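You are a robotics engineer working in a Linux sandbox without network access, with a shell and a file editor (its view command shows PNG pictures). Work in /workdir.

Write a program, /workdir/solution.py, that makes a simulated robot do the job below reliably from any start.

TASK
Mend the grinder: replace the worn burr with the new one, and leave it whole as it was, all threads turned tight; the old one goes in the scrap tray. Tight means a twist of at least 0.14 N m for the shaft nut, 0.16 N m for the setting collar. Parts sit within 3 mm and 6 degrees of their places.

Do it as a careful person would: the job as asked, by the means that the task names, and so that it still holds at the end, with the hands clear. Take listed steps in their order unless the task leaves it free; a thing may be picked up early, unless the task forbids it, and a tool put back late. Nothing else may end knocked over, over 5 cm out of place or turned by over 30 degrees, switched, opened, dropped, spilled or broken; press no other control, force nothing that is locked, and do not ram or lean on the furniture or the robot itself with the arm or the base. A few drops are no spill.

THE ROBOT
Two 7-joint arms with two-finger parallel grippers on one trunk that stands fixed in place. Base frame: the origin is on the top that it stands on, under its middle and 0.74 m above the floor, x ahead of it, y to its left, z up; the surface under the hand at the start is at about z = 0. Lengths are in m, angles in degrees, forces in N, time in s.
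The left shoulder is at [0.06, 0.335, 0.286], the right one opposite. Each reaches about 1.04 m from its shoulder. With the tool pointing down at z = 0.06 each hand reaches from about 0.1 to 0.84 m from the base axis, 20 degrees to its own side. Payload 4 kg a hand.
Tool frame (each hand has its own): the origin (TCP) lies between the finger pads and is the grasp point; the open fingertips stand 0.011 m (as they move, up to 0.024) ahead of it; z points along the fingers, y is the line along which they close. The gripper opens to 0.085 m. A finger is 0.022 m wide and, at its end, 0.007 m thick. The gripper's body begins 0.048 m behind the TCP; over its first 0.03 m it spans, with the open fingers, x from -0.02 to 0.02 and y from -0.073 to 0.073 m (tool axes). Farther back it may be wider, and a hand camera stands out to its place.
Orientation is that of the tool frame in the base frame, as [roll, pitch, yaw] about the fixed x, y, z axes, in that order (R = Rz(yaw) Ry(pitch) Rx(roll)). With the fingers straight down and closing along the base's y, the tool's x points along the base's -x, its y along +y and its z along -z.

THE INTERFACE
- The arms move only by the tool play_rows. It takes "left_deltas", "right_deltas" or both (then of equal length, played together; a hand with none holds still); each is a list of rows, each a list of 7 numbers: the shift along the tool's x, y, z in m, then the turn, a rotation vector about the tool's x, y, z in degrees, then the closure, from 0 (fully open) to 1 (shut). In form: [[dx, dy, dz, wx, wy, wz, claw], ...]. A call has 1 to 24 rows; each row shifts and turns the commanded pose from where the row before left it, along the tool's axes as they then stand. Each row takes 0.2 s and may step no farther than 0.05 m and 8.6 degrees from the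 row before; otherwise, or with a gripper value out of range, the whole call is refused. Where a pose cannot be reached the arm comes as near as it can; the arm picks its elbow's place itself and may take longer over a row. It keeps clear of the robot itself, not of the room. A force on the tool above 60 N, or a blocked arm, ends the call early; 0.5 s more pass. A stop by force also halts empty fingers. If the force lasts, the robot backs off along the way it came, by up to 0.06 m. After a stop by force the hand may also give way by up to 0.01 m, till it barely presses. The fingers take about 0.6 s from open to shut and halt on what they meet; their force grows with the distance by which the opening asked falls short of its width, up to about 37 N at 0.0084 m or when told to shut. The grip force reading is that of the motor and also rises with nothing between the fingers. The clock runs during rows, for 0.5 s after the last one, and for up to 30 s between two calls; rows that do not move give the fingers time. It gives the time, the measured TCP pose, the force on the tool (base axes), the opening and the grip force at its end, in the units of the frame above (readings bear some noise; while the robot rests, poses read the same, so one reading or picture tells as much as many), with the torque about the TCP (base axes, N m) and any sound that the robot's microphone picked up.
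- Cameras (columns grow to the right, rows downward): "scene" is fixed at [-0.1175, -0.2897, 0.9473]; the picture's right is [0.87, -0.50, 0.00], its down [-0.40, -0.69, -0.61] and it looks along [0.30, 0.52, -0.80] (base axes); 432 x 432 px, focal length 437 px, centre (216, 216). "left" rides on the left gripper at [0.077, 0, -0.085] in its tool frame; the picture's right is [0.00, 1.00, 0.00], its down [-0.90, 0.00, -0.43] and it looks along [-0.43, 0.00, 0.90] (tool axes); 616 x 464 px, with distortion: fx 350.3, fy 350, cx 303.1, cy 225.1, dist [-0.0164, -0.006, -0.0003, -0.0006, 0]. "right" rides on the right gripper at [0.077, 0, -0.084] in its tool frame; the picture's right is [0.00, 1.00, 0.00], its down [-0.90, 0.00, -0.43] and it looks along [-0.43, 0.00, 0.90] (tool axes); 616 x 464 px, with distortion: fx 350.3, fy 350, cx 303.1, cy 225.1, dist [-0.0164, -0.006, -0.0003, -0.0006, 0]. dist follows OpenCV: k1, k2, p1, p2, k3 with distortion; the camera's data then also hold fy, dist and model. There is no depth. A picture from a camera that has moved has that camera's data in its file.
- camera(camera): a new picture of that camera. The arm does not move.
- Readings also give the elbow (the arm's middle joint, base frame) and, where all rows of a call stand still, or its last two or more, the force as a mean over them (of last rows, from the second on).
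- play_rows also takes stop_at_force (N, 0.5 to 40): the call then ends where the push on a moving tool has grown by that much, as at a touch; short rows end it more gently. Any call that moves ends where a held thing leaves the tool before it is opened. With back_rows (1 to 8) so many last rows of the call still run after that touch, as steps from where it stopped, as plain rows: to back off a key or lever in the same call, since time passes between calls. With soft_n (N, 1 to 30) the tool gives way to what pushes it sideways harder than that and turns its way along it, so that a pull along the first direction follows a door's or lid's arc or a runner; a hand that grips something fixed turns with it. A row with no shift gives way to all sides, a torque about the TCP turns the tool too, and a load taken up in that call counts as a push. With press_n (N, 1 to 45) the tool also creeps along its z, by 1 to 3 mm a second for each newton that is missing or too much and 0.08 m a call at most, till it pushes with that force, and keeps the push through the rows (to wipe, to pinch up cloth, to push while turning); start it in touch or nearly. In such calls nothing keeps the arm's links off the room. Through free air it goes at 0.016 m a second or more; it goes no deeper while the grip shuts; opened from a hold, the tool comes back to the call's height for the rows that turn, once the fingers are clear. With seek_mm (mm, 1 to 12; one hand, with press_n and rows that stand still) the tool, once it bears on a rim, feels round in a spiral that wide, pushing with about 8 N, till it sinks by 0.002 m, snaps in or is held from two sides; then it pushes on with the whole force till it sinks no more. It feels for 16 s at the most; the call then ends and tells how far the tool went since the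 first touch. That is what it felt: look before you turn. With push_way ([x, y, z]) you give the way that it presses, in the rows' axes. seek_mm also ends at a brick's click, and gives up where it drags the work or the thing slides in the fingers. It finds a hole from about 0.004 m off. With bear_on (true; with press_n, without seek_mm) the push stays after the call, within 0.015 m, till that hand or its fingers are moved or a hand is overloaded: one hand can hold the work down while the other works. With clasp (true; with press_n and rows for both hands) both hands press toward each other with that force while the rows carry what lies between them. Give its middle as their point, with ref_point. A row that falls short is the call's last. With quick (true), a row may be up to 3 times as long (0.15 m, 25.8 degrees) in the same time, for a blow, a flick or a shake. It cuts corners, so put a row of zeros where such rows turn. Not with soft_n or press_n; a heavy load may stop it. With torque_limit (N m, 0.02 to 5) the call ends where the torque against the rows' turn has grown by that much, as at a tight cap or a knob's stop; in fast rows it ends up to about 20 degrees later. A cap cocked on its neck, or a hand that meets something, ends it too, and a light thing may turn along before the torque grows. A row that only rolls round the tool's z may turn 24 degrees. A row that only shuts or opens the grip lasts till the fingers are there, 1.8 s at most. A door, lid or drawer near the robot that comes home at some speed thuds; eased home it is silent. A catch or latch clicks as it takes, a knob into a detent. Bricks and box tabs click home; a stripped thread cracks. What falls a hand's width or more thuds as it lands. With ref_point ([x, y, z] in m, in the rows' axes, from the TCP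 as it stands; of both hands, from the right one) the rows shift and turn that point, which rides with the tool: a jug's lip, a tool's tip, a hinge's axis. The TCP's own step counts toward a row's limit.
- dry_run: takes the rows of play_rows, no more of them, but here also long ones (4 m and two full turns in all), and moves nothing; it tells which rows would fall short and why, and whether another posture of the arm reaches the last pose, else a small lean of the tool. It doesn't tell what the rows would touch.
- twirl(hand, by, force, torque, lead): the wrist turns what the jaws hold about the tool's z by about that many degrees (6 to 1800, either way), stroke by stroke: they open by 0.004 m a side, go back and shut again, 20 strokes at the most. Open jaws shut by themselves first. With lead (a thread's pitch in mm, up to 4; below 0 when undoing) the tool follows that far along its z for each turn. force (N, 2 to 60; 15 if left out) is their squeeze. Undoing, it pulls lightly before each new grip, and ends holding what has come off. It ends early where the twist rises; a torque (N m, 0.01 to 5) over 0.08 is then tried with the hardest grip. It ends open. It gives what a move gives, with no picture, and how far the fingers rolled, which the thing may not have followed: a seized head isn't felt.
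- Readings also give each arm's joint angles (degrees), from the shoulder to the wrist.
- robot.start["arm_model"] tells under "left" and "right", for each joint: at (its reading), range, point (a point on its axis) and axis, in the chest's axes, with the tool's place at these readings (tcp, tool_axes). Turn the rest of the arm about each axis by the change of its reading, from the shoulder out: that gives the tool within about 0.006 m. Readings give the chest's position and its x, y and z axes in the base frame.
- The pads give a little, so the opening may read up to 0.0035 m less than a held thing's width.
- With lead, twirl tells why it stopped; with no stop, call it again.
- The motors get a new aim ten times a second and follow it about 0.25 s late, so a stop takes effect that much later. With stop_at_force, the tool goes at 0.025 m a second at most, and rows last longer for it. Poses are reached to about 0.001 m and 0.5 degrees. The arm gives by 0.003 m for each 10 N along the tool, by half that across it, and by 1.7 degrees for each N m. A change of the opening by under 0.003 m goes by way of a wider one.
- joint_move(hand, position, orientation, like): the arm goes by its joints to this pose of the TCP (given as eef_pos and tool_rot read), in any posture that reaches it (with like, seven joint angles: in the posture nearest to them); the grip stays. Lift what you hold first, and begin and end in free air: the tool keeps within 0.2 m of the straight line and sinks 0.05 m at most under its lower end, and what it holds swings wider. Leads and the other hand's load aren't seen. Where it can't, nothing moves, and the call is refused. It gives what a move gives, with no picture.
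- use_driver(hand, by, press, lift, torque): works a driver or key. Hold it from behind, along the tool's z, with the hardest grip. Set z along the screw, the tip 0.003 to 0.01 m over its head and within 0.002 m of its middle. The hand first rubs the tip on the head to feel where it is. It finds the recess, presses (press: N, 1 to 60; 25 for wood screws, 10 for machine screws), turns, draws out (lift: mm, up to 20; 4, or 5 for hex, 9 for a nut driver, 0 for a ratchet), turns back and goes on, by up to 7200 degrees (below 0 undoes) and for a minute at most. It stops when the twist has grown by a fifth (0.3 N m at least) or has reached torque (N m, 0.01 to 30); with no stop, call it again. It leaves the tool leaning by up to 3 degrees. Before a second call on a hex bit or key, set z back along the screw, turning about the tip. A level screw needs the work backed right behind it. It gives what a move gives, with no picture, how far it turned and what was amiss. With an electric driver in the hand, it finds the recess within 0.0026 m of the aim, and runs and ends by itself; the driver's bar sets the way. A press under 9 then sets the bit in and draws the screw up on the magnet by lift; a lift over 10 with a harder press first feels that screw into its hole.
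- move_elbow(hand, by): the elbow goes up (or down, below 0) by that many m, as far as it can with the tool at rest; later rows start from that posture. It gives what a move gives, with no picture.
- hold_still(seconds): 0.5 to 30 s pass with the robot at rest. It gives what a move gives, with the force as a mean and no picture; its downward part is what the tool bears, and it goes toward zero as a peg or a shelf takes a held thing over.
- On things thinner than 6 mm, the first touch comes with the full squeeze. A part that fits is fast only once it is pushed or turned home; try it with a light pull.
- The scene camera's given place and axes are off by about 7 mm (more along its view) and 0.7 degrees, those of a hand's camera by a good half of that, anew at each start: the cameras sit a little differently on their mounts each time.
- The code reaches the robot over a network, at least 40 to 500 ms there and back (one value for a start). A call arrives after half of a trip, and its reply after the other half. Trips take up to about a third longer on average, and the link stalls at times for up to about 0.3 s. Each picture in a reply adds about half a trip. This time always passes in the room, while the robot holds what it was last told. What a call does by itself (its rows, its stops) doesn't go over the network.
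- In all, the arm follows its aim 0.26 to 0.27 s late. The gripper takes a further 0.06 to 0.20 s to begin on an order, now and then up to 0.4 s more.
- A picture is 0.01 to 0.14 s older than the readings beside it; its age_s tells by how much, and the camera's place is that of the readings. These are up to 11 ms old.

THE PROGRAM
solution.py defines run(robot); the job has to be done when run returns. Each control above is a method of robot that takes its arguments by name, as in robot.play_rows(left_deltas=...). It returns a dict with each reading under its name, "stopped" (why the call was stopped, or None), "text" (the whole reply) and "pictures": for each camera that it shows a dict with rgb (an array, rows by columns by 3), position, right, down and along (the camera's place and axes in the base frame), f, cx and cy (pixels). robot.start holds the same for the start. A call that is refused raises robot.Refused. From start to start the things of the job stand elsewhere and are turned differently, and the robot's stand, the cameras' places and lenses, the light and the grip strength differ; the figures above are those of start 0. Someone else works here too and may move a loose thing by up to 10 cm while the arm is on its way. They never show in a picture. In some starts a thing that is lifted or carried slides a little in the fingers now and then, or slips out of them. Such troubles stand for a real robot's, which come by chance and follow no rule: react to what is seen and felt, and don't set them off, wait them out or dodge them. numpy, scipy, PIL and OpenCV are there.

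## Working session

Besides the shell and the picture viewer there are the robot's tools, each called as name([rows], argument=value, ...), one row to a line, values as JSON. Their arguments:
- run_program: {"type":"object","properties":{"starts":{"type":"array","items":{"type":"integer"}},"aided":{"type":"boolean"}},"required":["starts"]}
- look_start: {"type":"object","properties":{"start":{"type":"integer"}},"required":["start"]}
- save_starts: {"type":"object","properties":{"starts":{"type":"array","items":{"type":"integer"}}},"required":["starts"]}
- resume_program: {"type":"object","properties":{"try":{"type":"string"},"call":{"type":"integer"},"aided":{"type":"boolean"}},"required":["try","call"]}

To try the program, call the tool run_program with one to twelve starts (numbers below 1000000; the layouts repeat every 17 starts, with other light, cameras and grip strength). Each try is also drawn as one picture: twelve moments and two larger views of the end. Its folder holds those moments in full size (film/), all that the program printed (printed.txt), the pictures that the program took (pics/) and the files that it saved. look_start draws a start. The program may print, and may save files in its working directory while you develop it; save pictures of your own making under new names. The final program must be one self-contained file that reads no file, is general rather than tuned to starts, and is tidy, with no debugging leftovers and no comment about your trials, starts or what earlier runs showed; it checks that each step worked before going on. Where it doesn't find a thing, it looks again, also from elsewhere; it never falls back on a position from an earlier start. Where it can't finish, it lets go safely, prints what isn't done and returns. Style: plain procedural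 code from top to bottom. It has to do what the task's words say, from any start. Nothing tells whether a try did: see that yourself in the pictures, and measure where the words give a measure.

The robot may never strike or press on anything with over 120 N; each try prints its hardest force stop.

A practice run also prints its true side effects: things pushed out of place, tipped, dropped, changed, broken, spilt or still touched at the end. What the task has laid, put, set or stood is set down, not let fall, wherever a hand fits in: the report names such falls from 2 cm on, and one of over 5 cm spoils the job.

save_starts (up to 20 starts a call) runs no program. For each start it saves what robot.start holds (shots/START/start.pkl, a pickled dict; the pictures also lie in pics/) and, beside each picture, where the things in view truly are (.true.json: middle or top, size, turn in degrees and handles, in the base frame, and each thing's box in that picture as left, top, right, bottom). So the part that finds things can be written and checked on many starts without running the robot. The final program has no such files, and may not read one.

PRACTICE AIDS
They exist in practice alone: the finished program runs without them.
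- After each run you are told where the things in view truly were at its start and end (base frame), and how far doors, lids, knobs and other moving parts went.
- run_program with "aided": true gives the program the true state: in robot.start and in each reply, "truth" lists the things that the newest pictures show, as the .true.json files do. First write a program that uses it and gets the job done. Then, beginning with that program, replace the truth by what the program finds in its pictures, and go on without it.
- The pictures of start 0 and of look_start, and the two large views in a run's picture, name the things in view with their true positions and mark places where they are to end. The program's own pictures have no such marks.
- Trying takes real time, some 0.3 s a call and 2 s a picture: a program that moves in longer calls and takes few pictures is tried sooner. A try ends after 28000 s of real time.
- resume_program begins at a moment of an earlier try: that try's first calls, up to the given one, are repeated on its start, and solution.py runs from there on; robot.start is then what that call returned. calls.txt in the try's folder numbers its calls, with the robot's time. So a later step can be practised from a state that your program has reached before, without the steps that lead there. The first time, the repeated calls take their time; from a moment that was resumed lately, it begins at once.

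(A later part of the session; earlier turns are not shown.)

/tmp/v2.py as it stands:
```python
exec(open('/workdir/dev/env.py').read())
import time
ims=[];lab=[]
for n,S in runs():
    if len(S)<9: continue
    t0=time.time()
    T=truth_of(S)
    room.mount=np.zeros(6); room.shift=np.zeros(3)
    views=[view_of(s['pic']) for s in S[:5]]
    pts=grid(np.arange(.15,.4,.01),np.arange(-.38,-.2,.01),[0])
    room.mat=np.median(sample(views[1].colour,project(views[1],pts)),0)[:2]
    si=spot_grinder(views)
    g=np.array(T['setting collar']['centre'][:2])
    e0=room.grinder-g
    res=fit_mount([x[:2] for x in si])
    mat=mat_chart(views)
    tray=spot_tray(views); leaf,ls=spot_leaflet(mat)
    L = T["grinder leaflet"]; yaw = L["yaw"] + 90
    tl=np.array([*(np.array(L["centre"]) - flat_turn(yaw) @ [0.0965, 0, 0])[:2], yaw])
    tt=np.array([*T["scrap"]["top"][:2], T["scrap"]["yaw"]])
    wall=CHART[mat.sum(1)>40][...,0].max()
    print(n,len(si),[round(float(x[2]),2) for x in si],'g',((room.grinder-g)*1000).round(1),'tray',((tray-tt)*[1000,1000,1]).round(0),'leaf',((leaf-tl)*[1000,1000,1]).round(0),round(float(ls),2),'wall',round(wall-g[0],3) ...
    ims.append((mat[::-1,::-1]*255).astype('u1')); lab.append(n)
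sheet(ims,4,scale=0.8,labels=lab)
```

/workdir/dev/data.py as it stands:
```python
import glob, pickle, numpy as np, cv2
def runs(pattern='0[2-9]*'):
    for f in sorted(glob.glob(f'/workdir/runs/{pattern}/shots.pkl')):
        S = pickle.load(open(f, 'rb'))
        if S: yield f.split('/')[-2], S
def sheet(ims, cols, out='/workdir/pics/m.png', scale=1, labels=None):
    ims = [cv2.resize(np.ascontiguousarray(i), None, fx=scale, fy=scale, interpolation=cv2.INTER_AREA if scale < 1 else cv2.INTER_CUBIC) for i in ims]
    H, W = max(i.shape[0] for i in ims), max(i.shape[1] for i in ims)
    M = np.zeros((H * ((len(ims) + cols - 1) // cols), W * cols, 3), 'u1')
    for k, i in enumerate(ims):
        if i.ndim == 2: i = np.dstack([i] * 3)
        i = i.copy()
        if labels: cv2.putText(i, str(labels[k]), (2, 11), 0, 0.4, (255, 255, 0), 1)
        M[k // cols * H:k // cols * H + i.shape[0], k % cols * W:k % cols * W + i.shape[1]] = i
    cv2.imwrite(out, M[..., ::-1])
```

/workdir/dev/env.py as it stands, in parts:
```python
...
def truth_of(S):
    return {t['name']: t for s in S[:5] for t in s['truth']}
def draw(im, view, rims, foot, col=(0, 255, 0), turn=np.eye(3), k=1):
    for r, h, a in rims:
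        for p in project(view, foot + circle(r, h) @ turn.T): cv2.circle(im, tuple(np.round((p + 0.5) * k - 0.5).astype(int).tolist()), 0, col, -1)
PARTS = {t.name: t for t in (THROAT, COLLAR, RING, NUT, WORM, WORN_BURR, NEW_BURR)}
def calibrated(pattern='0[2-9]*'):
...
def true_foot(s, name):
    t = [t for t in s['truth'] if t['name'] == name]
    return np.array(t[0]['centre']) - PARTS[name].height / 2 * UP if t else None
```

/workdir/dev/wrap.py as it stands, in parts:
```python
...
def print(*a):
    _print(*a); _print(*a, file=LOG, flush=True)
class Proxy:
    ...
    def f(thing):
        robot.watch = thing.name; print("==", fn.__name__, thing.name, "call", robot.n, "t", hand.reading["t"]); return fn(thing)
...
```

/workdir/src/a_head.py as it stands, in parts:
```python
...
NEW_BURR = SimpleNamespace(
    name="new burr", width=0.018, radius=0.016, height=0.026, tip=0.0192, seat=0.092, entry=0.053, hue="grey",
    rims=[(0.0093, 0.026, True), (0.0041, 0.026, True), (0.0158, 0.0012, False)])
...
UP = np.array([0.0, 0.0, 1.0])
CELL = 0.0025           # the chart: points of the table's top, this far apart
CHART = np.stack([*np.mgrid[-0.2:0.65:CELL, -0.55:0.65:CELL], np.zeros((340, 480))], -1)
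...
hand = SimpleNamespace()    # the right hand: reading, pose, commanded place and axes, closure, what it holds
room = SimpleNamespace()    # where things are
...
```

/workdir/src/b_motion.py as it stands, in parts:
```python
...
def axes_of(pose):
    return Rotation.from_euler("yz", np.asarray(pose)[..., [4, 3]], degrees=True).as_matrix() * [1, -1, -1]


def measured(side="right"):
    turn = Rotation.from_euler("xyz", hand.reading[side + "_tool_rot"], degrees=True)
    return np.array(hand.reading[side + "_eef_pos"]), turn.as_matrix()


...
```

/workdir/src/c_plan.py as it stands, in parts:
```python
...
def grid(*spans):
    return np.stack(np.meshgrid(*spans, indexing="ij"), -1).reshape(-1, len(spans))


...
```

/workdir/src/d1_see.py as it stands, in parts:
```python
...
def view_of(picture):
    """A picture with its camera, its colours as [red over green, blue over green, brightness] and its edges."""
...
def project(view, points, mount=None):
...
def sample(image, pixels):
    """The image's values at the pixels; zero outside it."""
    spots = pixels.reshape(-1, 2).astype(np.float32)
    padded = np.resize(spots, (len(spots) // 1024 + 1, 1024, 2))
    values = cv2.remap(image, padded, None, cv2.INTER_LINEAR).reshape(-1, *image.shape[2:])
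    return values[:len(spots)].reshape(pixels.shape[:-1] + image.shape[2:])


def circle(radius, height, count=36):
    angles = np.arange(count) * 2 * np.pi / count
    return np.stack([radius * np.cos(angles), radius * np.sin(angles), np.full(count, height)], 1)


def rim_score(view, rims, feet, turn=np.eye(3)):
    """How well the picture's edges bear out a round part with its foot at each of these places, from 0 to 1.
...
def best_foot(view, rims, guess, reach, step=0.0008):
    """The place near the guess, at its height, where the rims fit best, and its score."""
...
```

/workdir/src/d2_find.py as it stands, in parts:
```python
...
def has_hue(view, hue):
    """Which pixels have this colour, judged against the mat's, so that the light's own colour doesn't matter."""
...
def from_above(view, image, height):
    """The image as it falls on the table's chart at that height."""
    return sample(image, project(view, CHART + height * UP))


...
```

View /workdir/pics/m.png

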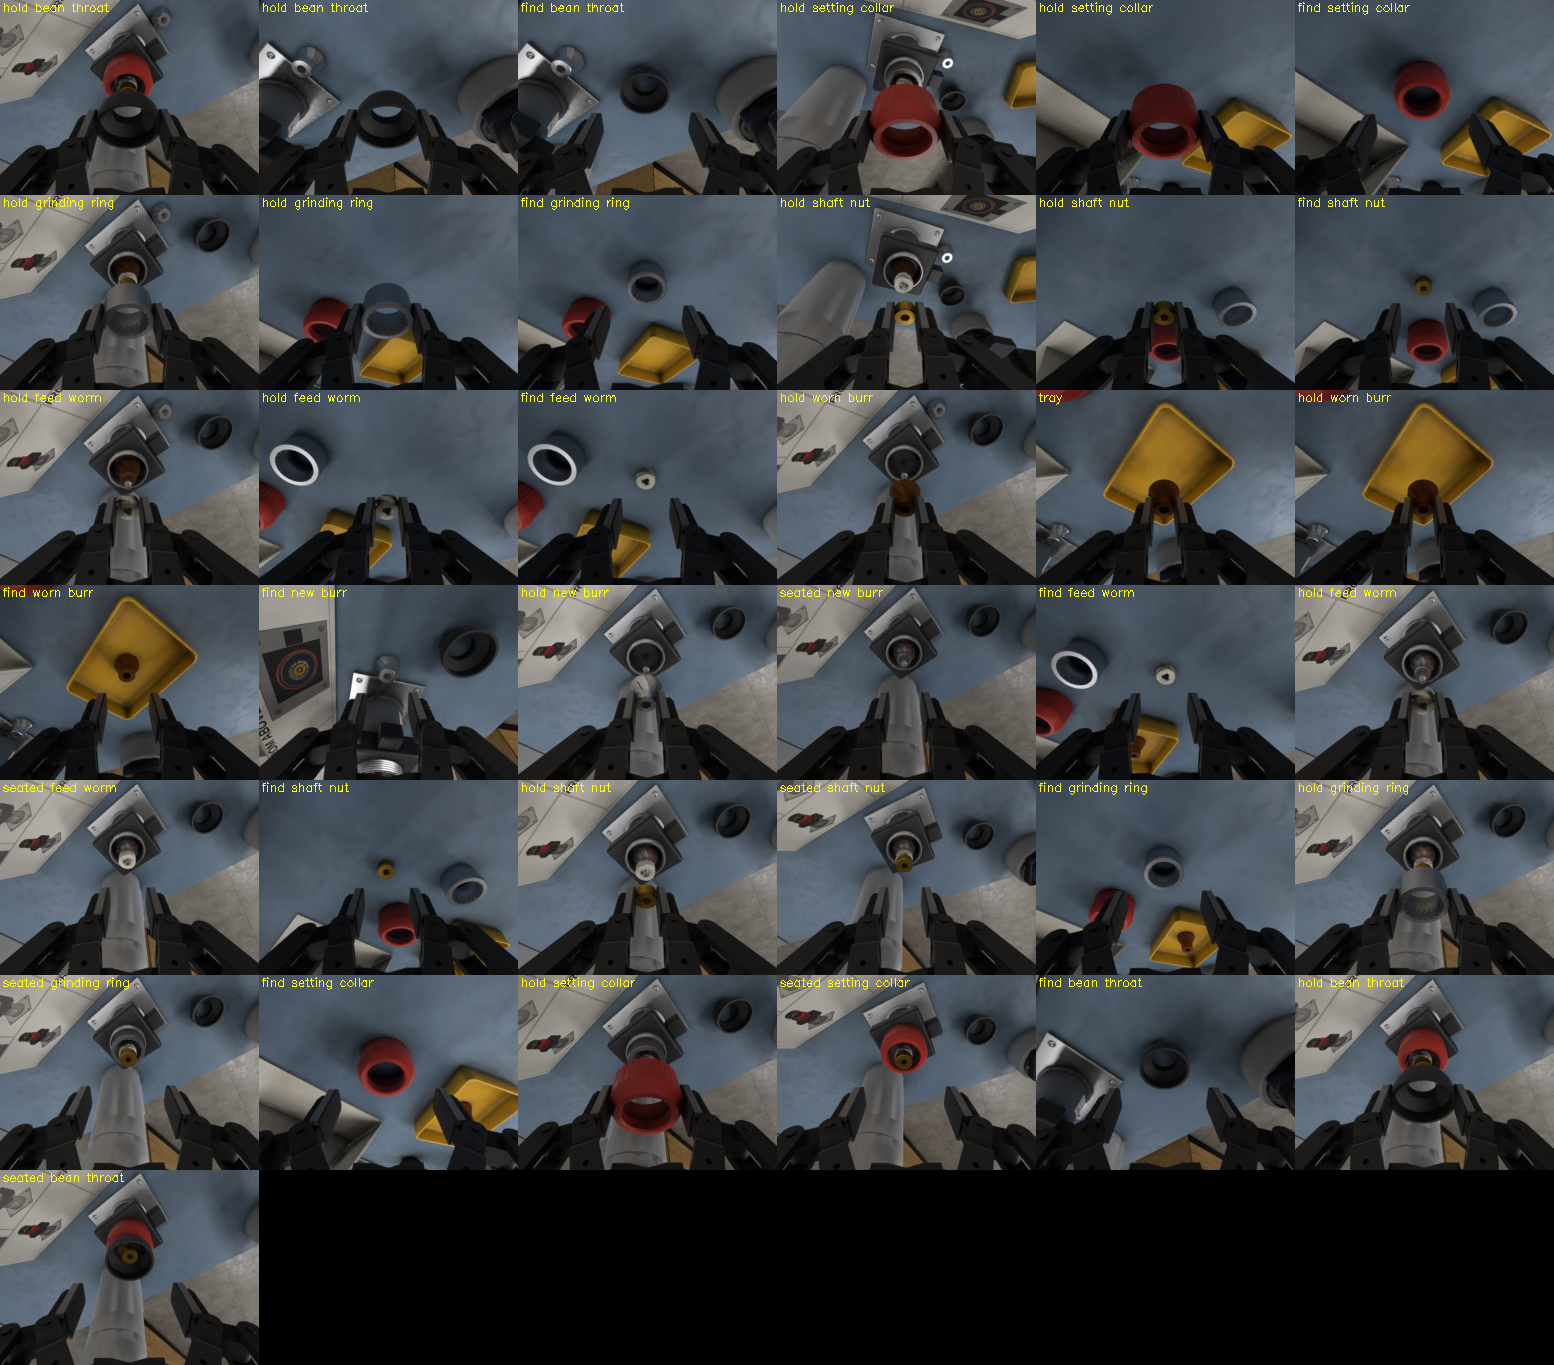

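```bash
cd /workdir && sed -i 's|^CHART = .*|CHART = np.moveaxis(np.mgrid[-0.2:0.65:CELL, -0.55:0.65:CELL, 0:1], 0, -1)[:, :, 0]|' src/a_head.py && python3 /tmp/v2.py
```

```text
026_start0 3 [0.5, 0.45, 0.46] g [ 1.2 -0.3] tray [ 1. -1.  0.] leaf [-0.  1. -1.] 4.88 wall 0.381 4.1s
027_start106 3 [0.49, 0.53, 0.52] g [-0.7 -0.4] tray [  0.  -2. 179.] leaf [-1. -2.  0.] 4.87 wall 0.381 4.3s
027_start109 4 [0.48, 0.52, 0.52, 0.39] g [-0.5 -0.4] tray [-1.  0. -1.] leaf [-3. -3.  1.] 4.89 wall 0.381 3.5s
027_start110 3 [0.51, 0.47, 0.41] g [-0.7  1.9] tray [ -0.   1. 180.] leaf [-5.  3. -0.] 4.9 wall 0.381 3.1s
027_start112 3 [0.49, 0.46, 0.46] g [-1.3 -0.4] tray [-2. -0.  0.] leaf [-2.  1.  0.] 4.81 wall 0.378 3.3s
029_start120 3 [0.48, 0.47, 0.44] g [ 1.  -1.3] tray [2. 2. 0.] leaf [-3. -1.  0.] 4.91 wall 0.381 3.3s
029_start121 3 [0.45, 0.41, 0.35] g [-0.5 -0.9] tray [-3.  2. -1.] leaf [-4.  0.  0.] 4.94 wall 0.378 3.2s
029_start122 3 [0.5, 0.48, 0.45] g [-0.1 -2.4] tray [ 1. -1.  1.] leaf [-1. -2.  0.] 4.92 wall 0.384 3.4s
029_start124 2 [0.5, 0.5] g [0.1 1. ] tray [  1.  -1. 181.] leaf [-0.  2. -1.] 4.85 wall 0.384 3.9s
029_start125 3 [0.47, 0.5, 0.46] g [-1.6 -1.7] tray [ -2.   0. 180.] leaf [-4. -2.  0.] 4.88 wall 0.378 3.8s
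029_start126 3 [0.46, 0.53, 0.48] g [0.9 0.2] tray [ 2.  0. -1.] leaf [-1. -1. -0.] 4.87 wall 0.383 3.6s
029_start128 3 [0.53, 0.47, 0.47] g [-0.6  2.1] tray [-3.  0.  1.] leaf [-2.  0. -0.] 4.89 wall 0.384 4.0s
029_start130 3 [0.46, 0.5, 0.48] g [-0.3 -0.7] tray [-2.  2. -1.] leaf [-5. -1.  0.] 4.91 wall 0.378 3.5s
029_start131 3 [0.47, 0.48, 0.47] g [-0.4 -2.1] tray [  1.  -2. 180.] leaf [-1. -1. -1.] 4.88 wall 0.381 3.6s
029_start132 3 [0.51, 0.47, 0.36] g [-1.1 -0.8] tray [-1. -2.  1.] leaf [-4.  1. -0.] 4.92 wall 0.381 3.7s
029_start133 3 [0.49, 0.51, 0.47] g [-0.4 -0.2] tray [  1.  -1. 180.] leaf [-0.  0. -0.] 4.91 wall 0.384 3.6s
029_start134 3 [0.49, 0.48, 0.44] g [-0.  -3.4] tray [-2. -3.  1.] leaf [-3. -6.  1.] 4.88 wall 0.381 3.5s
```

View /workdir/pics/m.png

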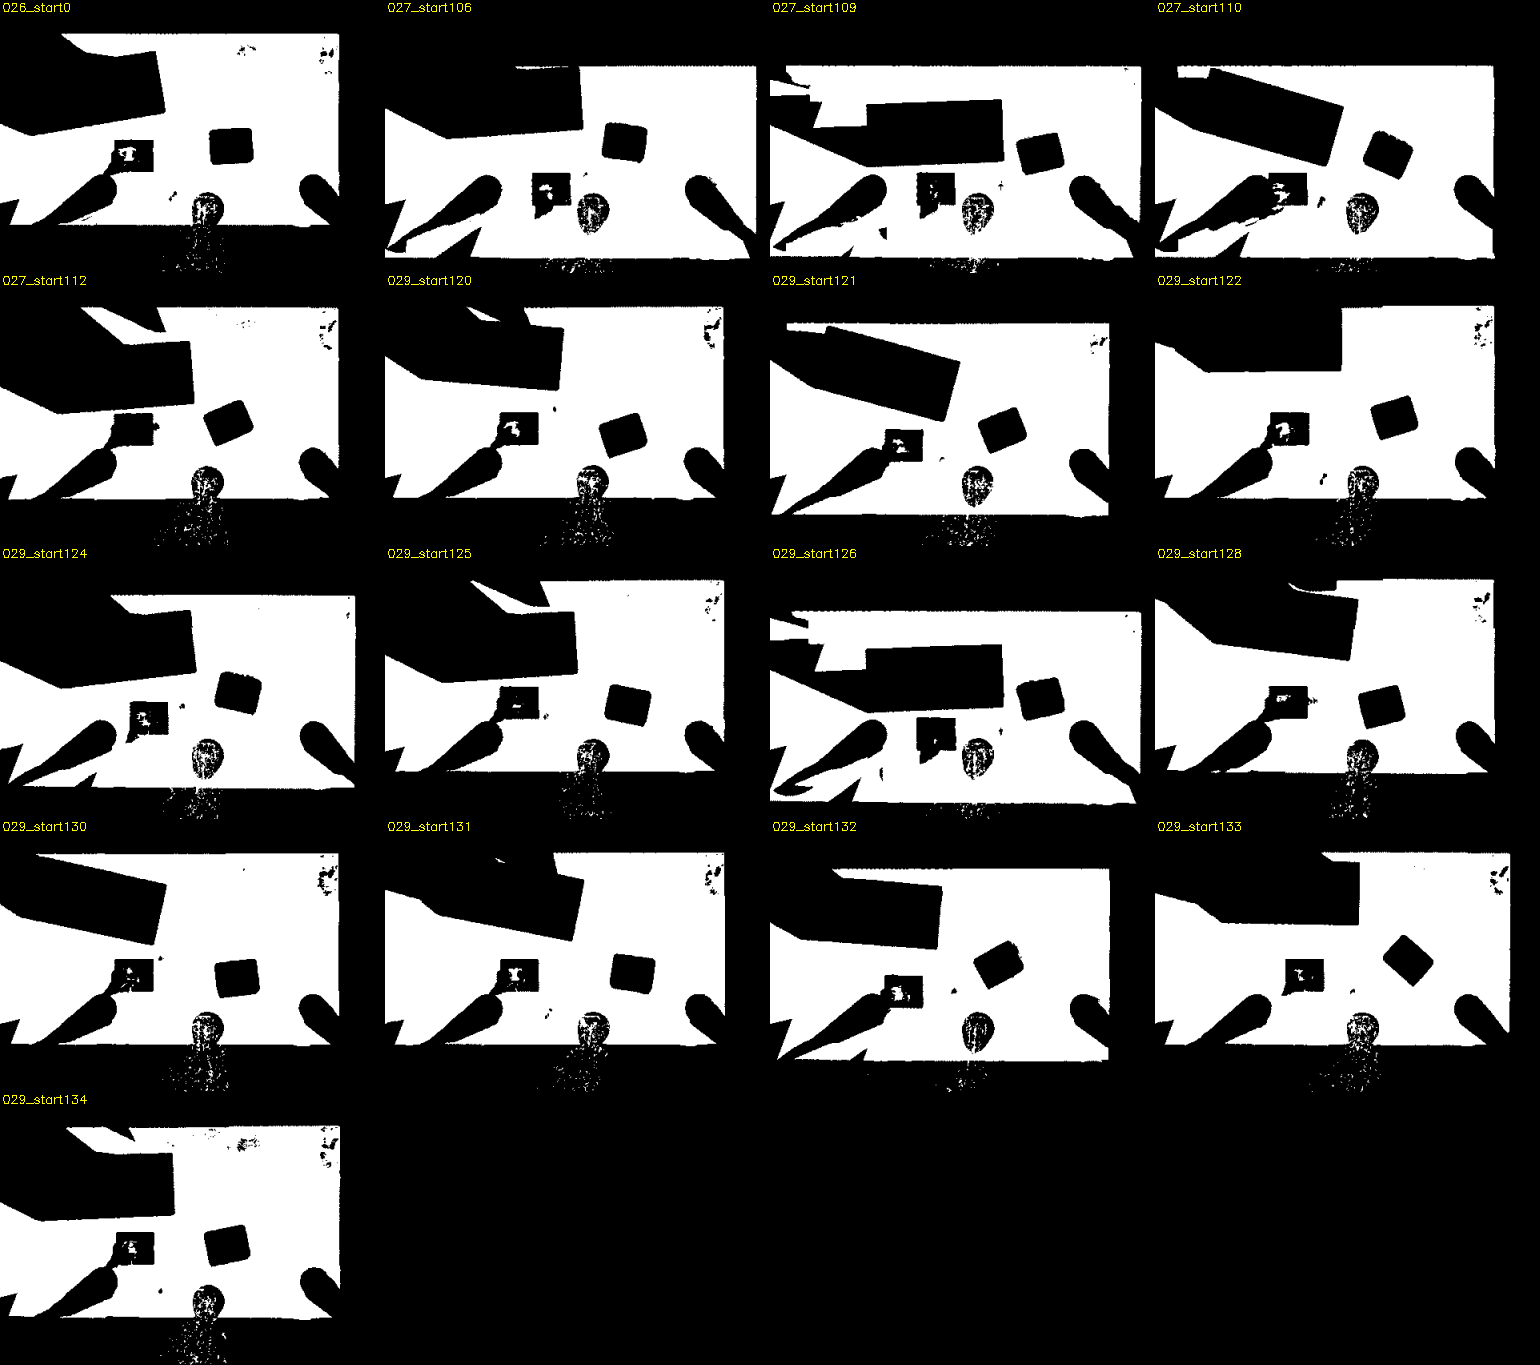

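```bash
cd /workdir && cat >> src/d2_find.py <<'E'


def share_on_ring(chart, radius):
    """For each cell, the chart's mean on a ring about it."""
    half = int(radius / CELL) + 1
    ring = np.zeros((2 * half + 1,) * 2, np.float32)
    np.add.at(ring, tuple(np.round(circle(radius / CELL, 0)[:, :2].T).astype(int) + half), 1)
    return cv2.filter2D(chart, -1, ring / ring.sum())


def part_scores(thing, view, allowed):
    """A chart of how well the view bears out the part standing on the mat."""
    face = from_above(view, has_hue(view, thing.hue), thing.height)
    mat = from_above(view, has_hue(view, "mat"), 0)
    likely = allowed & (share_on_ring(face, (thing.rims[0][0] + thing.rims[1][0]) / 2) > 0.5)
    likely &= share_on_ring(mat, thing.radius + 0.008) > 0.15
    scores = np.zeros(likely.shape, np.float32)
    if likely.any():
        fine = grid([-1, 0, 1], [-1, 0, 1], [0]) * CELL / 3
        scores[likely] = np.max([rim_score(view, thing.rims, CHART[likely] + step) for step in fine], 0)
    return scores
E
cat > /tmp/v3.py <<'E'
exec(open('/workdir/dev/env.py').read())
import time
ims=[];lab=[]
for n,S in calibrated():
    t0=time.time()
    T=truth_of(S)
    views=[view_of(s['pic']) for s in S[:8]]
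    pts=grid(np.arange(.15,.4,.01),np.arange(-.38,-.2,.01),[0])
    room.mat=np.median(sample(views[1].colour,project(views[1],pts)),0)[:2]
    foot=np.array([*T['new burr']['centre'][:2],0])
    allowed=np.linalg.norm(CHART[...,:2]-room.grinder,axis=-1)>0.055
    sc=np.array([part_scores(NEW_BURR,v,allowed) for v in views])
    near=np.linalg.norm(CHART-foot,axis=-1)<0.008
    tot=np.sum([cv2.dilate(np.maximum(s,0),np.ones((3,3),'u1')) for s in sc[:5]],0)
    k=np.where(near,0,tot).argmax()
    print(n,'true',[round(float(s[near].max()),2) for s in sc],'false',[round(float(s[~near].max()),2) for s in sc],'tot',tot[near].max().round(2),tot[~near].max().round(2),CHART.reshape(-1,3)[k,:2].round(3),(sc!=0).sum((1,2)).max(),'%.1fs'%(time.time()-t0))
E
python3 /tmp/v3.py
```

```text
026_start0 true [0.0, 0.4, 0.48, 0.54, 0.06, 0.0, 0.6, 0.0] false [0.23, 0.22, 0.26, 0.29, 0.21, 0.28, 0.23, 0.22] tot 1.48 0.6 [ 0.042 -0.015] 16878 7.5s
027_start106 true [0.0, 0.43, 0.48, 0.63, 0.51, 0.0, 0.64, 0.0] false [0.14, 0.25, 0.24, 0.28, 0.22, 0.29, 0.22, 0.24] tot 2.05 0.61 [0.09  0.078] 13526 9.3s
027_start109 true [0.45, 0.41, 0.5, 0.55, 0.43, 0.0, 0.58, 0.0] false [0.15, 0.22, 0.28, 0.21, 0.28, 0.25, 0.26, 0.23] tot 2.33 0.66 [ 0.068 -0.065] 17648 10.1s
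027_start110 true [0.0, 0.46, 0.46, 0.51, 0.04, 0.0, 0.53, 0.0] false [0.12, 0.23, 0.22, 0.26, 0.21, 0.28, 0.3, 0.25] tot 1.47 0.6 [0.03  0.135] 15239 8.6s
027_start112 true [0.0, 0.3, 0.3, 0.58, 0.12, 0.31, 0.63, 0.5] false [0.26, 0.26, 0.24, 0.29, 0.24, 0.29, 0.26, 0.23] tot 1.31 0.71 [0.18  0.157] 16789 7.3s
029_start120 true [0.0, 0.55, 0.61, 0.59, 0.53, 0.0, 0.61, 0.0] false [0.27, 0.21, 0.22, 0.32, 0.21, 0.32, 0.23, 0.25] tot 2.28 0.74 [0.235 0.107] 15693 7.3s
029_start121 true [0.0, 0.45, 0.48, 0.35, 0.4, 0.0, 0.61, 0.0] false [0.21, 0.25, 0.19, 0.27, 0.2, 0.26, 0.22, 0.22] tot 1.67 0.69 [0.085 0.115] 19037 7.8s
029_start122 true [0.0, 0.42, 0.45, 0.42, 0.04, 0.55, 0.57, 0.0] false [0.26, 0.25, 0.21, 0.28, 0.24, 0.3, 0.27, 0.27] tot 1.34 0.71 [0.185 0.178] 12620 6.5s
029_start124 true [0.0, 0.44, 0.54, 0.63, 0.44, 0.0, 0.62, 0.0] false [0.19, 0.31, 0.21, 0.25, 0.21, 0.29, 0.22, 0.23] tot 2.05 0.79 [0.157 0.215] 16527 7.8s
029_start125 true [0.0, 0.51, 0.36, 0.51, 0.34, 0.47, 0.54, 0.13] false [0.26, 0.23, 0.22, 0.32, 0.24, 0.28, 0.24, 0.24] tot 1.72 0.71 [0.13  0.147] 15989 7.4s
029_start126 true [0.37, 0.45, 0.49, 0.56, 0.36, 0.0, 0.56, 0.0] false [0.15, 0.29, 0.34, 0.26, 0.24, 0.31, 0.27, 0.28] tot 2.23 1.0 [ 0.08  -0.075] 19208 10.1s
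029_start128 true [0.0, 0.29, 0.49, 0.54, 0.29, 0.0, 0.58, 0.13] false [0.21, 0.21, 0.21, 0.27, 0.23, 0.27, 0.21, 0.22] tot 1.61 0.65 [0.178 0.155] 13013 6.7s
029_start130 true [0.0, 0.57, 0.6, 0.57, 0.51, 0.0, 0.64, 0.0] false [0.23, 0.19, 0.23, 0.31, 0.24, 0.23, 0.23, 0.24] tot 2.24 0.71 [0.208 0.167] 16224 7.0s
029_start131 true [0.0, 0.45, 0.5, 0.49, 0.09, 0.55, 0.56, 0.0] false [0.25, 0.21, 0.19, 0.3, 0.25, 0.28, 0.22, 0.27] tot 1.54 0.69 [0.21  0.167] 13167 6.8s
029_start132 true [0.0, 0.45, 0.48, 0.61, 0.47, 0.0, 0.65, 0.0] false [0.2, 0.26, 0.18, 0.22, 0.23, 0.27, 0.22, 0.26] tot 2.01 0.6 [0.115 0.083] 16883 7.4s
029_start133 true [0.0, 0.47, 0.55, 0.51, 0.5, 0.0, 0.55, 0.0] false [0.22, 0.3, 0.18, 0.28, 0.19, 0.27, 0.25, 0.23] tot 2.03 0.81 [0.208 0.215] 13011 7.0s
029_start134 true [0.0, 0.49, 0.5, 0.53, 0.07, 0.55, 0.53, 0.0] false [0.26, 0.26, 0.23, 0.27, 0.22, 0.29, 0.26, 0.25] tot 1.59 0.65 [0.185 0.178] 16900 7.5s
```

```bash
cd /workdir && cat > /tmp/v4.py <<'E'
exec(open('/workdir/dev/env.py').read())
import time, collections
res=collections.defaultdict(list)
for n,S in calibrated():
    v=view_of(S[1]['pic'])
    pts=grid(np.arange(.15,.4,.01),np.arange(-.38,-.2,.01),[0])
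    room.mat=np.median(sample(v.colour,project(v,pts)),0)[:2]
    for s in S[8:]:
        kind,_,name=s['tag'].partition(' ')
        if kind not in('find','seated'): continue
        th=PARTS[name]; f=true_foot(s,name)
        if f is None: print(n,s['tag'],'no truth'); continue
        v=view_of(s['pic'])
        if kind=='find':
            foot,score=best_foot(v,th.rims,f+[.003,-.002,0],0.012)
            hue=sample(has_hue(v,th.hue),project(v,foot+circle((th.rims[0][0]+th.rims[1][0])/2,th.height))).mean()
            allowed=(np.linalg.norm(CHART[...,:2]-room.grinder,axis=-1)>0.055)&(np.linalg.norm(CHART-f,axis=-1)<0.13)
            sc=part_scores(th,v,allowed); near=np.linalg.norm(CHART-f,axis=-1)<0.008
            res[s['tag']].append([score,hue,*((foot-f)[:2]*1000),sc[near].max(),sc[~near].max()])
        else:
            zs=np.arange(-0.004,0.012,0.00025)
            g=np.array([*room.grinder,th.seat])
            sc=rim_score(v,[r for r in th.rims if r[2]],g+zs[:,None]*UP)
            hue=sample(has_hue(v,th.hue),project(v,g+circle((th.rims[0][0]+th.rims[1][0])/2,th.height))).mean()
            res[s['tag']].append([sc.max(),hue,zs[sc.argmax()]*1000,(f[2]-th.seat)*1000,sc[zs>0.003].max(),0])
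np.set_printoptions(suppress=True,linewidth=200)
for k in sorted(res):
    a=np.array(res[k]); print(k,len(a),'min',a.min(0).round(2),'max',a.max(0).round(2))
E
python3 /tmp/v4.py
```

```text
find bean throat 31 min [ 0.52  1.   -0.8  -0.8   0.47  0.19] max [0.66 1.   0.6  0.8  0.61 0.31]
find feed worm 7 min [ 0.43  1.   -0.2   0.    0.41  0.14] max [0.49 1.   0.2  1.4  0.48 0.27]
find grinding ring 8 min [ 0.52  1.   -0.6  -0.2   0.51  0.09] max [0.67 1.   0.2  1.   0.64 0.26]
find new burr 30 min [ 0.11  1.   -1.4  -1.    0.    0.13] max [0.69 1.   1.4  1.   0.62 0.36]
find setting collar 8 min [ 0.54  1.   -0.4  -0.2   0.52  0.22] max [0.62 1.   0.4  0.6  0.61 0.24]
find shaft nut 8 min [ 0.61  1.   -0.4   0.    0.59  0.1 ] max [0.72 1.   0.8  1.4  0.7  0.23]
find worn burr 4 min [ 0.65  1.   -0.6  -0.4   0.    0.18] max [0.68 1.   0.2  0.6  0.   0.19]
seated bean throat 14 min [ 0.37  1.   -0.5   0.    0.22  0.  ] max [0.61 1.   1.75 0.   0.31 0.  ]
seated feed worm 3 min [0.28 1.   0.   0.   0.25 0.  ] max [0.31 1.   3.   0.   0.3  0.  ]
seated grinding ring 3 min [0.38 0.81 0.5  0.   0.26 0.  ] max [0.44 0.81 1.25 0.   0.39 0.  ]
seated new burr 3 min [ 0.25  1.   10.    0.    0.25  0.  ] max [ 0.31  1.   11.    0.    0.31  0.  ]
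seated setting collar 3 min [0.53 1.   0.   0.   0.36 0.  ] max [0.55 1.   0.75 0.   0.44 0.  ]
seated shaft nut 3 min [ 0.55  1.   -1.    0.    0.11  0.  ] max [ 0.62  1.   -0.5   0.    0.17  0.  ]
```

```bash
cd /workdir && cat > /tmp/v5.py <<'E'
exec(open('/workdir/dev/env.py').read())
ims=[];lab=[]
def crop(s,v,th,f,k=3,R=60):
    im=cv2.resize(s['pic']['rgb'],None,fx=k,fy=k,interpolation=cv2.INTER_CUBIC)
    im=(255*(im/255)**0.7).astype('u1')
    draw(im,v,th.rims,f,k=k)
    c=np.round(project(v,f+th.height*0.7*UP)*k).astype(int)
    im=np.pad(im,((R*k,R*k),(R*k,R*k),(0,0)))
    return im[c[1]:c[1]+2*R*k,c[0]:c[0]+2*R*k]
for n,S in calibrated():
    for s in S[8:]:
        kind,_,name=s['tag'].partition(' ')
        if kind not in('find','seated'): continue
        th=PARTS[name]; f=true_foot(s,name); v=view_of(s['pic'])
        if kind=='find' and name=='new burr':
            foot,score=best_foot(v,th.rims,f+[.003,-.002,0],0.012)
            if score<0.45: ims.append(crop(s,v,th,f)); lab.append(f'{n} {score:.2f}'); print(n,f,s['pose'],score)
        if kind=='seated' and name in('new burr','feed worm','grinding ring'):
            ims.append(crop(s,v,th,f)); lab.append(n+name)
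sheet(ims,4,labels=lab)
E
python3 /tmp/v5.py
```

```text
027_start110 [-0.066  0.166  0.   ] [ 2.63934342e-02  1.26606566e-01  8.83963084e-02 -4.50000000e+01
  1.00000000e+01] 0.13093173969551777
029_start121 [0.022 0.133 0.   ] [  0.08069241   0.10606865   0.08839631 -60.          10.        ] 0.11351067185692294
```

View /workdir/pics/m.png

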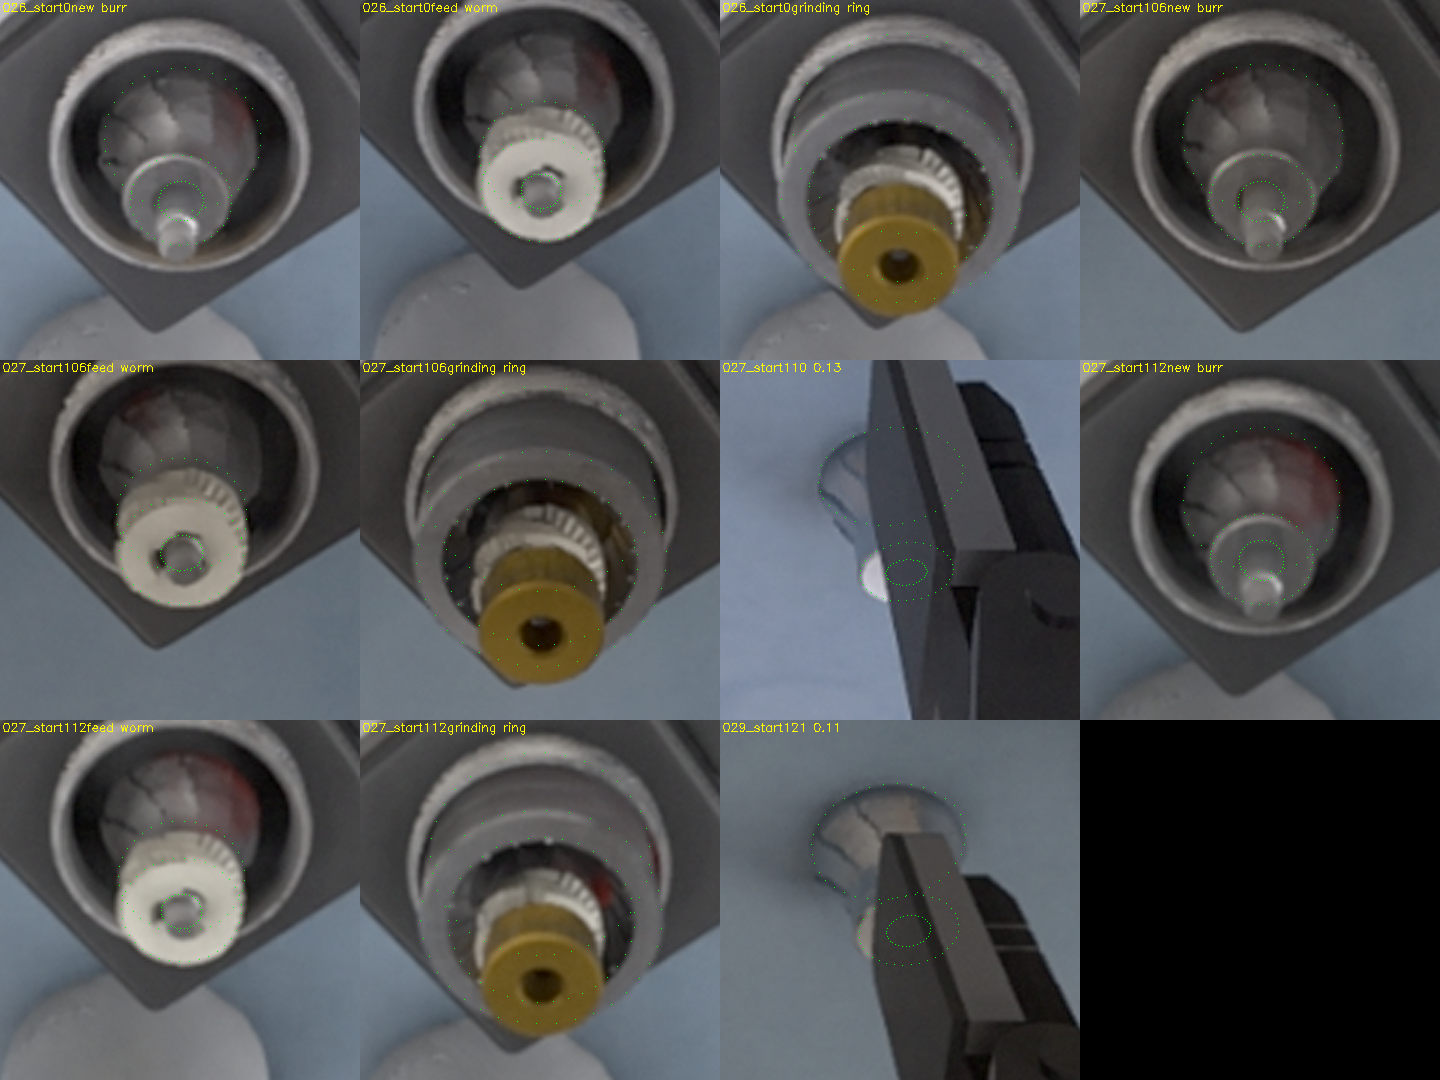

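```bash
cd /workdir && cat > /tmp/v6.py <<'E'
exec(open('/workdir/dev/env.py').read())
import time, collections
res=collections.defaultdict(list)
for n,S in calibrated():
    for s in S[8:]:
        kind,_,name=s['tag'].partition(' ')
        if kind not in('hold','seated'): continue
        th=PARTS[name]; f=true_foot(s,name)
        if f is None: print(n,s['tag'],'no truth'); continue
        v=view_of(s['pic'])
        if kind=='hold':
            hand.reading=s['reading']; place,axes=measured(); hold=s['hold']
            foot=place+axes@hold[0]
            upright=axes@axes_of([0,0,0,0,hold[1]]).T
            best=(-1,)
            for tilt in np.arange(-12,12.1,2):
                turn=upright@Rotation.from_euler('y',tilt,degrees=True).as_matrix()
                d=grid(np.arange(-.006,.0061,.0004),[-.0005,0,.0005],np.arange(-.01,.0041,.0004))
                feet=foot+d@upright.T+ (upright-turn)@UP*th.tip
                sc=rim_score(v,th.rims,feet,turn)
                if sc.max()>best[0]: best=(sc.max(),tilt,*(d[sc.argmax()]*1000))
                if tilt==0: 
                    b0=(sc.max(),*(d[sc.argmax()]*1000)); small=sc[np.abs(d).max(1)<0.00101].max()
            res[s['tag']].append([*best,*b0,small,*(upright.T@(f-foot)*1000)])
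        else:
            g=np.array([*room.grinder,th.seat])
            d=grid([-.0005,0,.0005],[-.0005,0,.0005],np.arange(-0.004,0.02,0.00025))
            sc=rim_score(v,th.rims[:1],g+d)
            res[s['tag']].append([sc.max(),d[sc.argmax(),2]*1000,sc[d[:,2]>0.003].max()])
np.set_printoptions(suppress=True,linewidth=200)
for k in sorted(res):
    a=np.array(res[k]); print(k,len(a),'\n min',a.min(0).round(2),'\n max',a.max(0).round(2), '\n med',np.median(a,0).round(2))
E
time python3 /tmp/v6.py
```

```text
hold bean throat 48 
 min [ 0.38  0.   -1.6  -0.5  -0.8   0.38 -1.6  -0.5  -0.8   0.16 -1.78 -0.81 -1.19] 
 max [0.5  2.   1.6  0.5  2.4  0.5  2.   0.5  2.8  0.5  1.21 0.72 1.5 ] 
 med [ 0.44  0.   -0.4   0.    0.8   0.44 -0.4   0.    0.8   0.43 -0.46  0.06  0.29]
hold feed worm 12 
 min [ 0.26  4.   -6.   -0.5  -6.    0.21 -6.   -0.5  -5.2   0.17 -0.91 -0.75 -0.99] 
 max [ 0.37 10.   -6.    0.5  -1.2   0.36  4.4   0.5   4.    0.29  0.96  0.65  2.09] 
 med [ 0.32  8.   -6.    0.   -4.4   0.27 -4.8   0.5  -4.2   0.23  0.33 -0.13  0.03]
hold grinding ring 13 
 min [ 0.37  0.   -1.6  -0.5  -0.4   0.37 -1.6  -0.5  -0.4   0.34 -0.54 -0.6  -0.6 ] 
 max [0.69 2.   0.   0.5  2.   0.69 0.   0.5  2.   0.69 1.01 1.34 0.81] 
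 med [ 0.49  0.   -0.4   0.   -0.    0.49 -0.4   0.   -0.    0.43  0.13 -0.09  0.5 ]
hold new burr 14 
 min [ 0.54 -2.   -2.8  -0.5  -2.4   0.54 -2.8  -0.5  -2.4   0.43 -1.37 -0.42 -0.91] 
 max [0.69 2.   0.   0.5  0.8  0.69 0.   0.5  0.8  0.68 0.85 0.58 0.72] 
 med [ 0.61  0.   -1.8   0.   -0.6   0.61 -1.4   0.   -0.6   0.58 -0.17  0.24  0.02]
hold setting collar 13 
 min [ 0.36  2.   -2.   -0.5  -0.8   0.31 -1.6  -0.5  -0.8   0.31 -1.13 -0.53 -0.38] 
 max [0.42 2.   0.   0.   1.6  0.4  0.8  0.   2.   0.39 0.79 0.56 2.01] 
 med [ 0.4   2.   -0.4   0.    0.4   0.37  0.    0.    0.8   0.37 -0.04 -0.01  0.17]
hold shaft nut 13 
 min [ 0.46 -6.   -2.8  -0.5  -0.    0.43 -6.   -0.5  -4.    0.11 -3.02 -0.51 -0.8 ] 
 max [0.61 0.   4.   0.5  4.   0.58 2.8  0.5  4.   0.53 0.2  0.32 1.51] 
 med [ 0.5  -4.    0.4   0.    2.4   0.47 -2.8   0.   -0.4   0.45 -0.37  0.08  0.2 ]
hold worn burr 8 
 min [ 0.51 -2.   -2.8  -0.5  -2.4   0.5  -2.8  -0.5  -2.4   0.48 -0.82 -0.16 -0.6 ] 
 max [ 0.61  0.   -1.2   0.5   0.8   0.61 -1.2   0.5   0.8   0.59  0.47  0.48  0.51] 
 med [ 0.58  0.   -1.8   0.25 -1.2   0.57 -1.8   0.25 -1.2   0.54  0.26  0.13 -0.05]
seated bean throat 14 
 min [ 0.6  -0.75  0.14] 
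 max [0.7  1.75 0.42] 
 med [0.66 0.25 0.2 ]
seated feed worm 3 
 min [0.49 0.75 0.23] 
 max [0.53 2.5  0.51] 
 med [0.52 1.25 0.28]
seated grinding ring 3 
 min [ 0.39 -0.25  0.32] 
 max [0.5 1.5 0.4] 
 med [0.41 0.   0.33]
seated new burr 3 
 min [ 0.35 -0.75  0.3 ] 
 max [0.4  1.25 0.36] 
 med [ 0.39 -0.25  0.35]
seated setting collar 3 
 min [ 0.52 -0.75  0.35] 
 max [ 0.63 -0.25  0.46] 
 med [ 0.56 -0.25  0.43]
seated shaft nut 3 
 min [ 0.64 -2.    0.24] 
 max [ 0.64 -0.75  0.36] 
 med [ 0.64 -1.5   0.27]
real	0m55.795s
user	0m57.264s
sys	0m1.203s
```

```bash
cd /workdir && cat >> dev/env.py <<'E'
def crop(s,v,th,f,k=3,R=60,turn=np.eye(3)):
    im=cv2.resize(s['pic']['rgb'],None,fx=k,fy=k,interpolation=cv2.INTER_CUBIC)
    im=(255*(im/255)**0.7).astype('u1')
    for r, h, a in th.rims:
        for p in project(v, f + circle(r, h) @ turn.T): cv2.circle(im, tuple(np.round((p + 0.5) * k - 0.5).astype(int).tolist()), 1, (0,255,0), -1)
    c=np.round(project(v,f+th.height*0.7*UP)*k).astype(int)
    im=np.pad(im,((R*k,R*k),(R*k,R*k),(0,0)))
    return im[c[1]:c[1]+2*R*k,c[0]:c[0]+2*R*k]
E
cat > /tmp/v5.py <<'E'
exec(open('/workdir/dev/env.py').read())
ims=[];lab=[]
for n,S in calibrated('02[67]*'):
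    for s in S[8:]:
        kind,_,name=s['tag'].partition(' ')
        if kind=='hold' and name in('shaft nut','feed worm'):
            th=PARTS[name]; v=view_of(s['pic']); hand.reading=s['reading']; place,axes=measured(); hold=s['hold']
            foot=place+axes@hold[0]; f=true_foot(s,name)
            ims.append(crop(s,v,th,foot,R=48)); lab.append(n[-3:]+str(((f-foot)@axes@axes_of([0,0,0,0,10]).T*1000).round(1)))
sheet(ims[:20],5,labels=lab)
E
python3 /tmp/v5.py
```

```text
(no output)
```

View /workdir/pics/m.png

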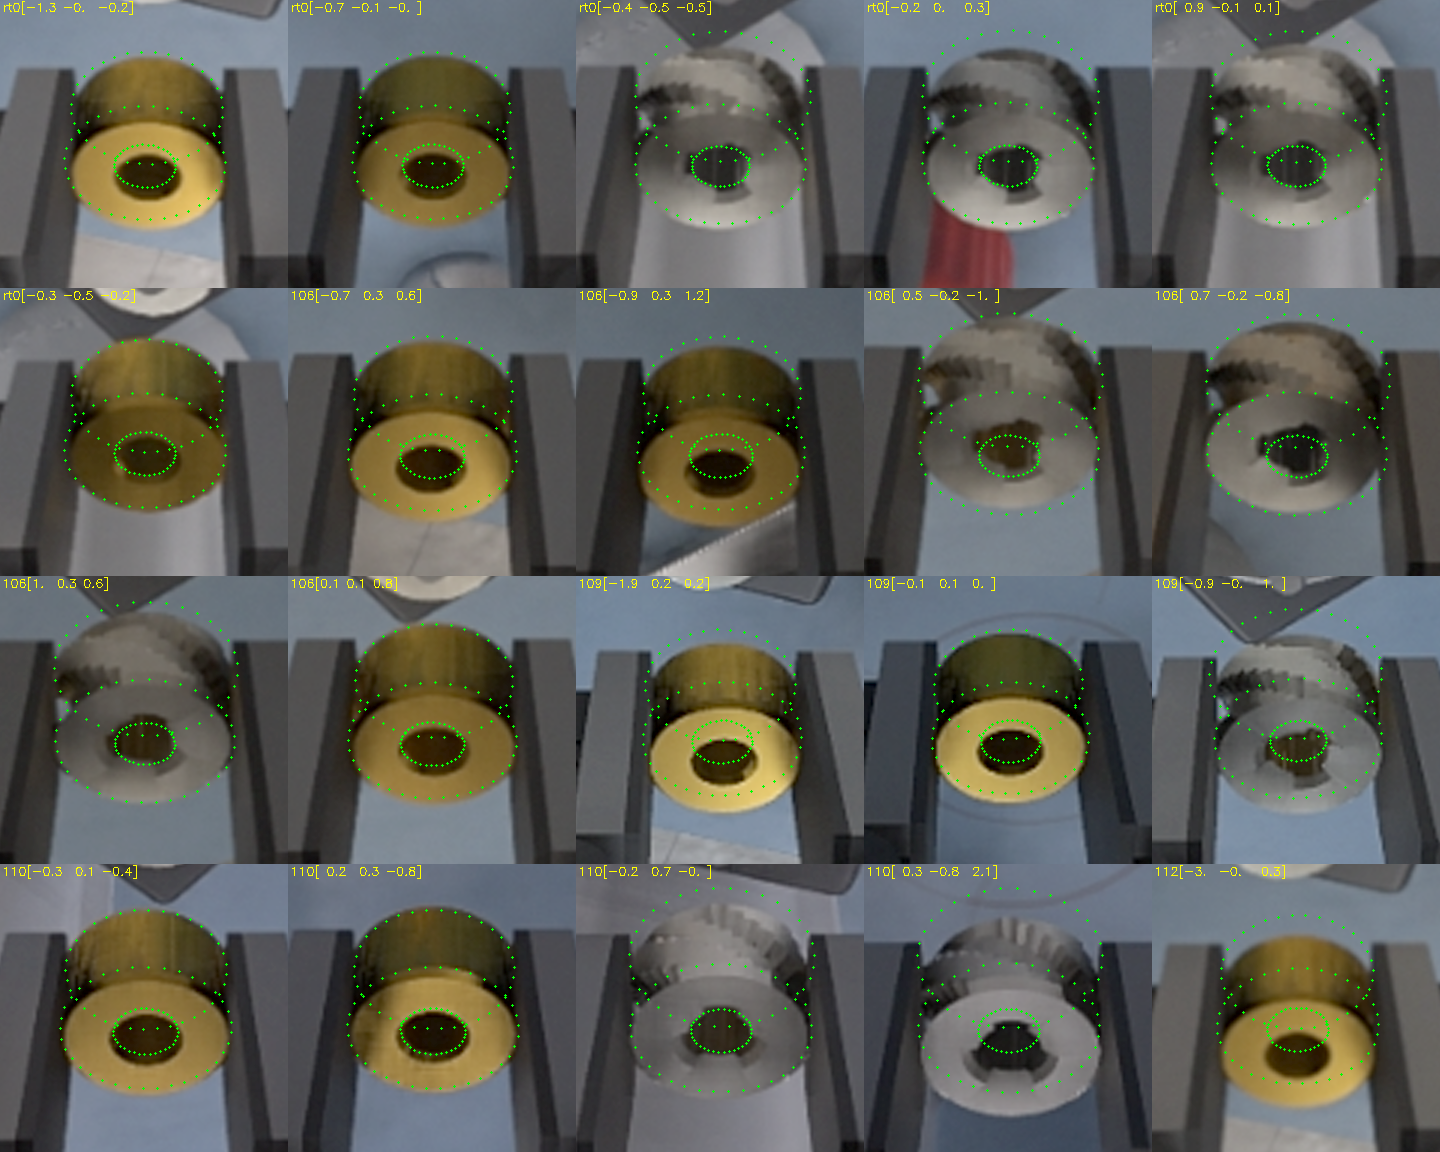

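```bash
cd /workdir && cat > /tmp/v7.py <<'E'
exec(open('/workdir/dev/env.py').read())
D=[]
for n,S in calibrated():
    for s in S[8:]:
        kind,_,name=s['tag'].partition(' ')
        if name=='feed worm' and kind in('hold','find','seated'):
            D.append((kind,view_of(s['pic']),true_foot(s,name)))
d=grid(*[np.arange(-.0012,.0013,.0003)]*2,[-.001,0,.001])
for r in np.arange(0.0094,0.011,0.0002):
    print(round(r,4),[round(np.mean([rim_score(v,[(r,0.012,True)],f+d).max() for k,v,f in D if k==kk]),2) for kk in('hold','find','seated')])
F=[(k,v,(f+d)[rim_score(v,[(0.0101,0.012,True)],f+d).argmax()]) for k,v,f in D]
for r in np.arange(0.003,0.005,0.0002):
    print('hole',round(r,4),[round(np.mean([rim_score(v,[(r,0.012,True)],f[None]).max() for k,v,f in F if k==kk]),2) for kk in('hold','find','seated')])
for h in (0,0.001,0.002):
  for r in np.arange(0.009,0.012,0.0004):
    print('foot',h,round(r,4),[round(np.mean([rim_score(v,[(r,h,False)],f[None]).max() for k,v,f in F if k==kk]),2) for kk in('hold','find','seated')])
E
python3 /tmp/v7.py | sed 's/np.float..//g'
```

```text
0.0094 [(0.13), (0.16), (0.14)]
0.0096 [(0.12), (0.15), (0.13)]
0.0098 [(0.12), (0.15), (0.13)]
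0.01 [(0.12), (0.14), (0.13)]
0.0102 [(0.12), (0.14), (0.12)]
0.0104 [(0.12), (0.14), (0.12)]
0.0106 [(0.11), (0.14), (0.12)]
0.0108 [(0.11), (0.14), (0.13)]
hole 0.003 [(-0.03), (-0.01), (0.03)]
hole 0.0032 [(-0.03), (-0.01), (0.06)]
hole 0.0034 [(-0.03), (-0.01), (0.07)]
hole 0.0036 [(-0.03), (-0.01), (0.07)]
hole 0.0038 [(-0.03), (-0.01), (0.06)]
hole 0.004 [(-0.02), (-0.01), (0.05)]
hole 0.0042 [(-0.03), (-0.01), (0.03)]
hole 0.0044 [(-0.03), (-0.01), (0.01)]
hole 0.0046 [(-0.03), (0.0), (-0.0)]
hole 0.0048 [(-0.03), (0.01), (-0.01)]
foot 0 0.009 [(0.01), (0.2), (0.05)]
foot 0 0.0094 [(0.01), (0.23), (0.02)]
foot 0 0.0098 [(0.01), (0.24), (0.0)]
foot 0 0.0102 [(0.02), (0.26), (-0.01)]
foot 0 0.0106 [(0.03), (0.26), (0.0)]
foot 0 0.011 [(0.04), (0.25), (0.02)]
foot 0 0.0114 [(0.03), (0.25), (0.05)]
foot 0 0.0118 [(0.02), (0.24), (0.06)]
foot 0.001 0.009 [(0.01), (0.17), (0.06)]
foot 0.001 0.0094 [(0.02), (0.2), (0.04)]
foot 0.001 0.0098 [(0.01), (0.22), (0.02)]
foot 0.001 0.0102 [(0.0), (0.25), (0.0)]
foot 0.001 0.0106 [(0.01), (0.26), (0.01)]
foot 0.001 0.011 [(0.02), (0.26), (0.02)]
foot 0.001 0.0114 [(0.03), (0.25), (0.05)]
foot 0.001 0.0118 [(0.03), (0.25), (0.06)]
foot 0.002 0.009 [(0.03), (0.17), (0.07)]
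foot 0.002 0.0094 [(0.03), (0.17), (0.05)]
foot 0.002 0.0098 [(0.02), (0.19), (0.04)]
foot 0.002 0.0102 [(0.01), (0.22), (0.02)]
foot 0.002 0.0106 [(-0.01), (0.25), (0.01)]
foot 0.002 0.011 [(-0.01), (0.26), (0.02)]
foot 0.002 0.0114 [(-0.0), (0.25), (0.04)]
foot 0.002 0.0118 [(0.01), (0.25), (0.04)]
```

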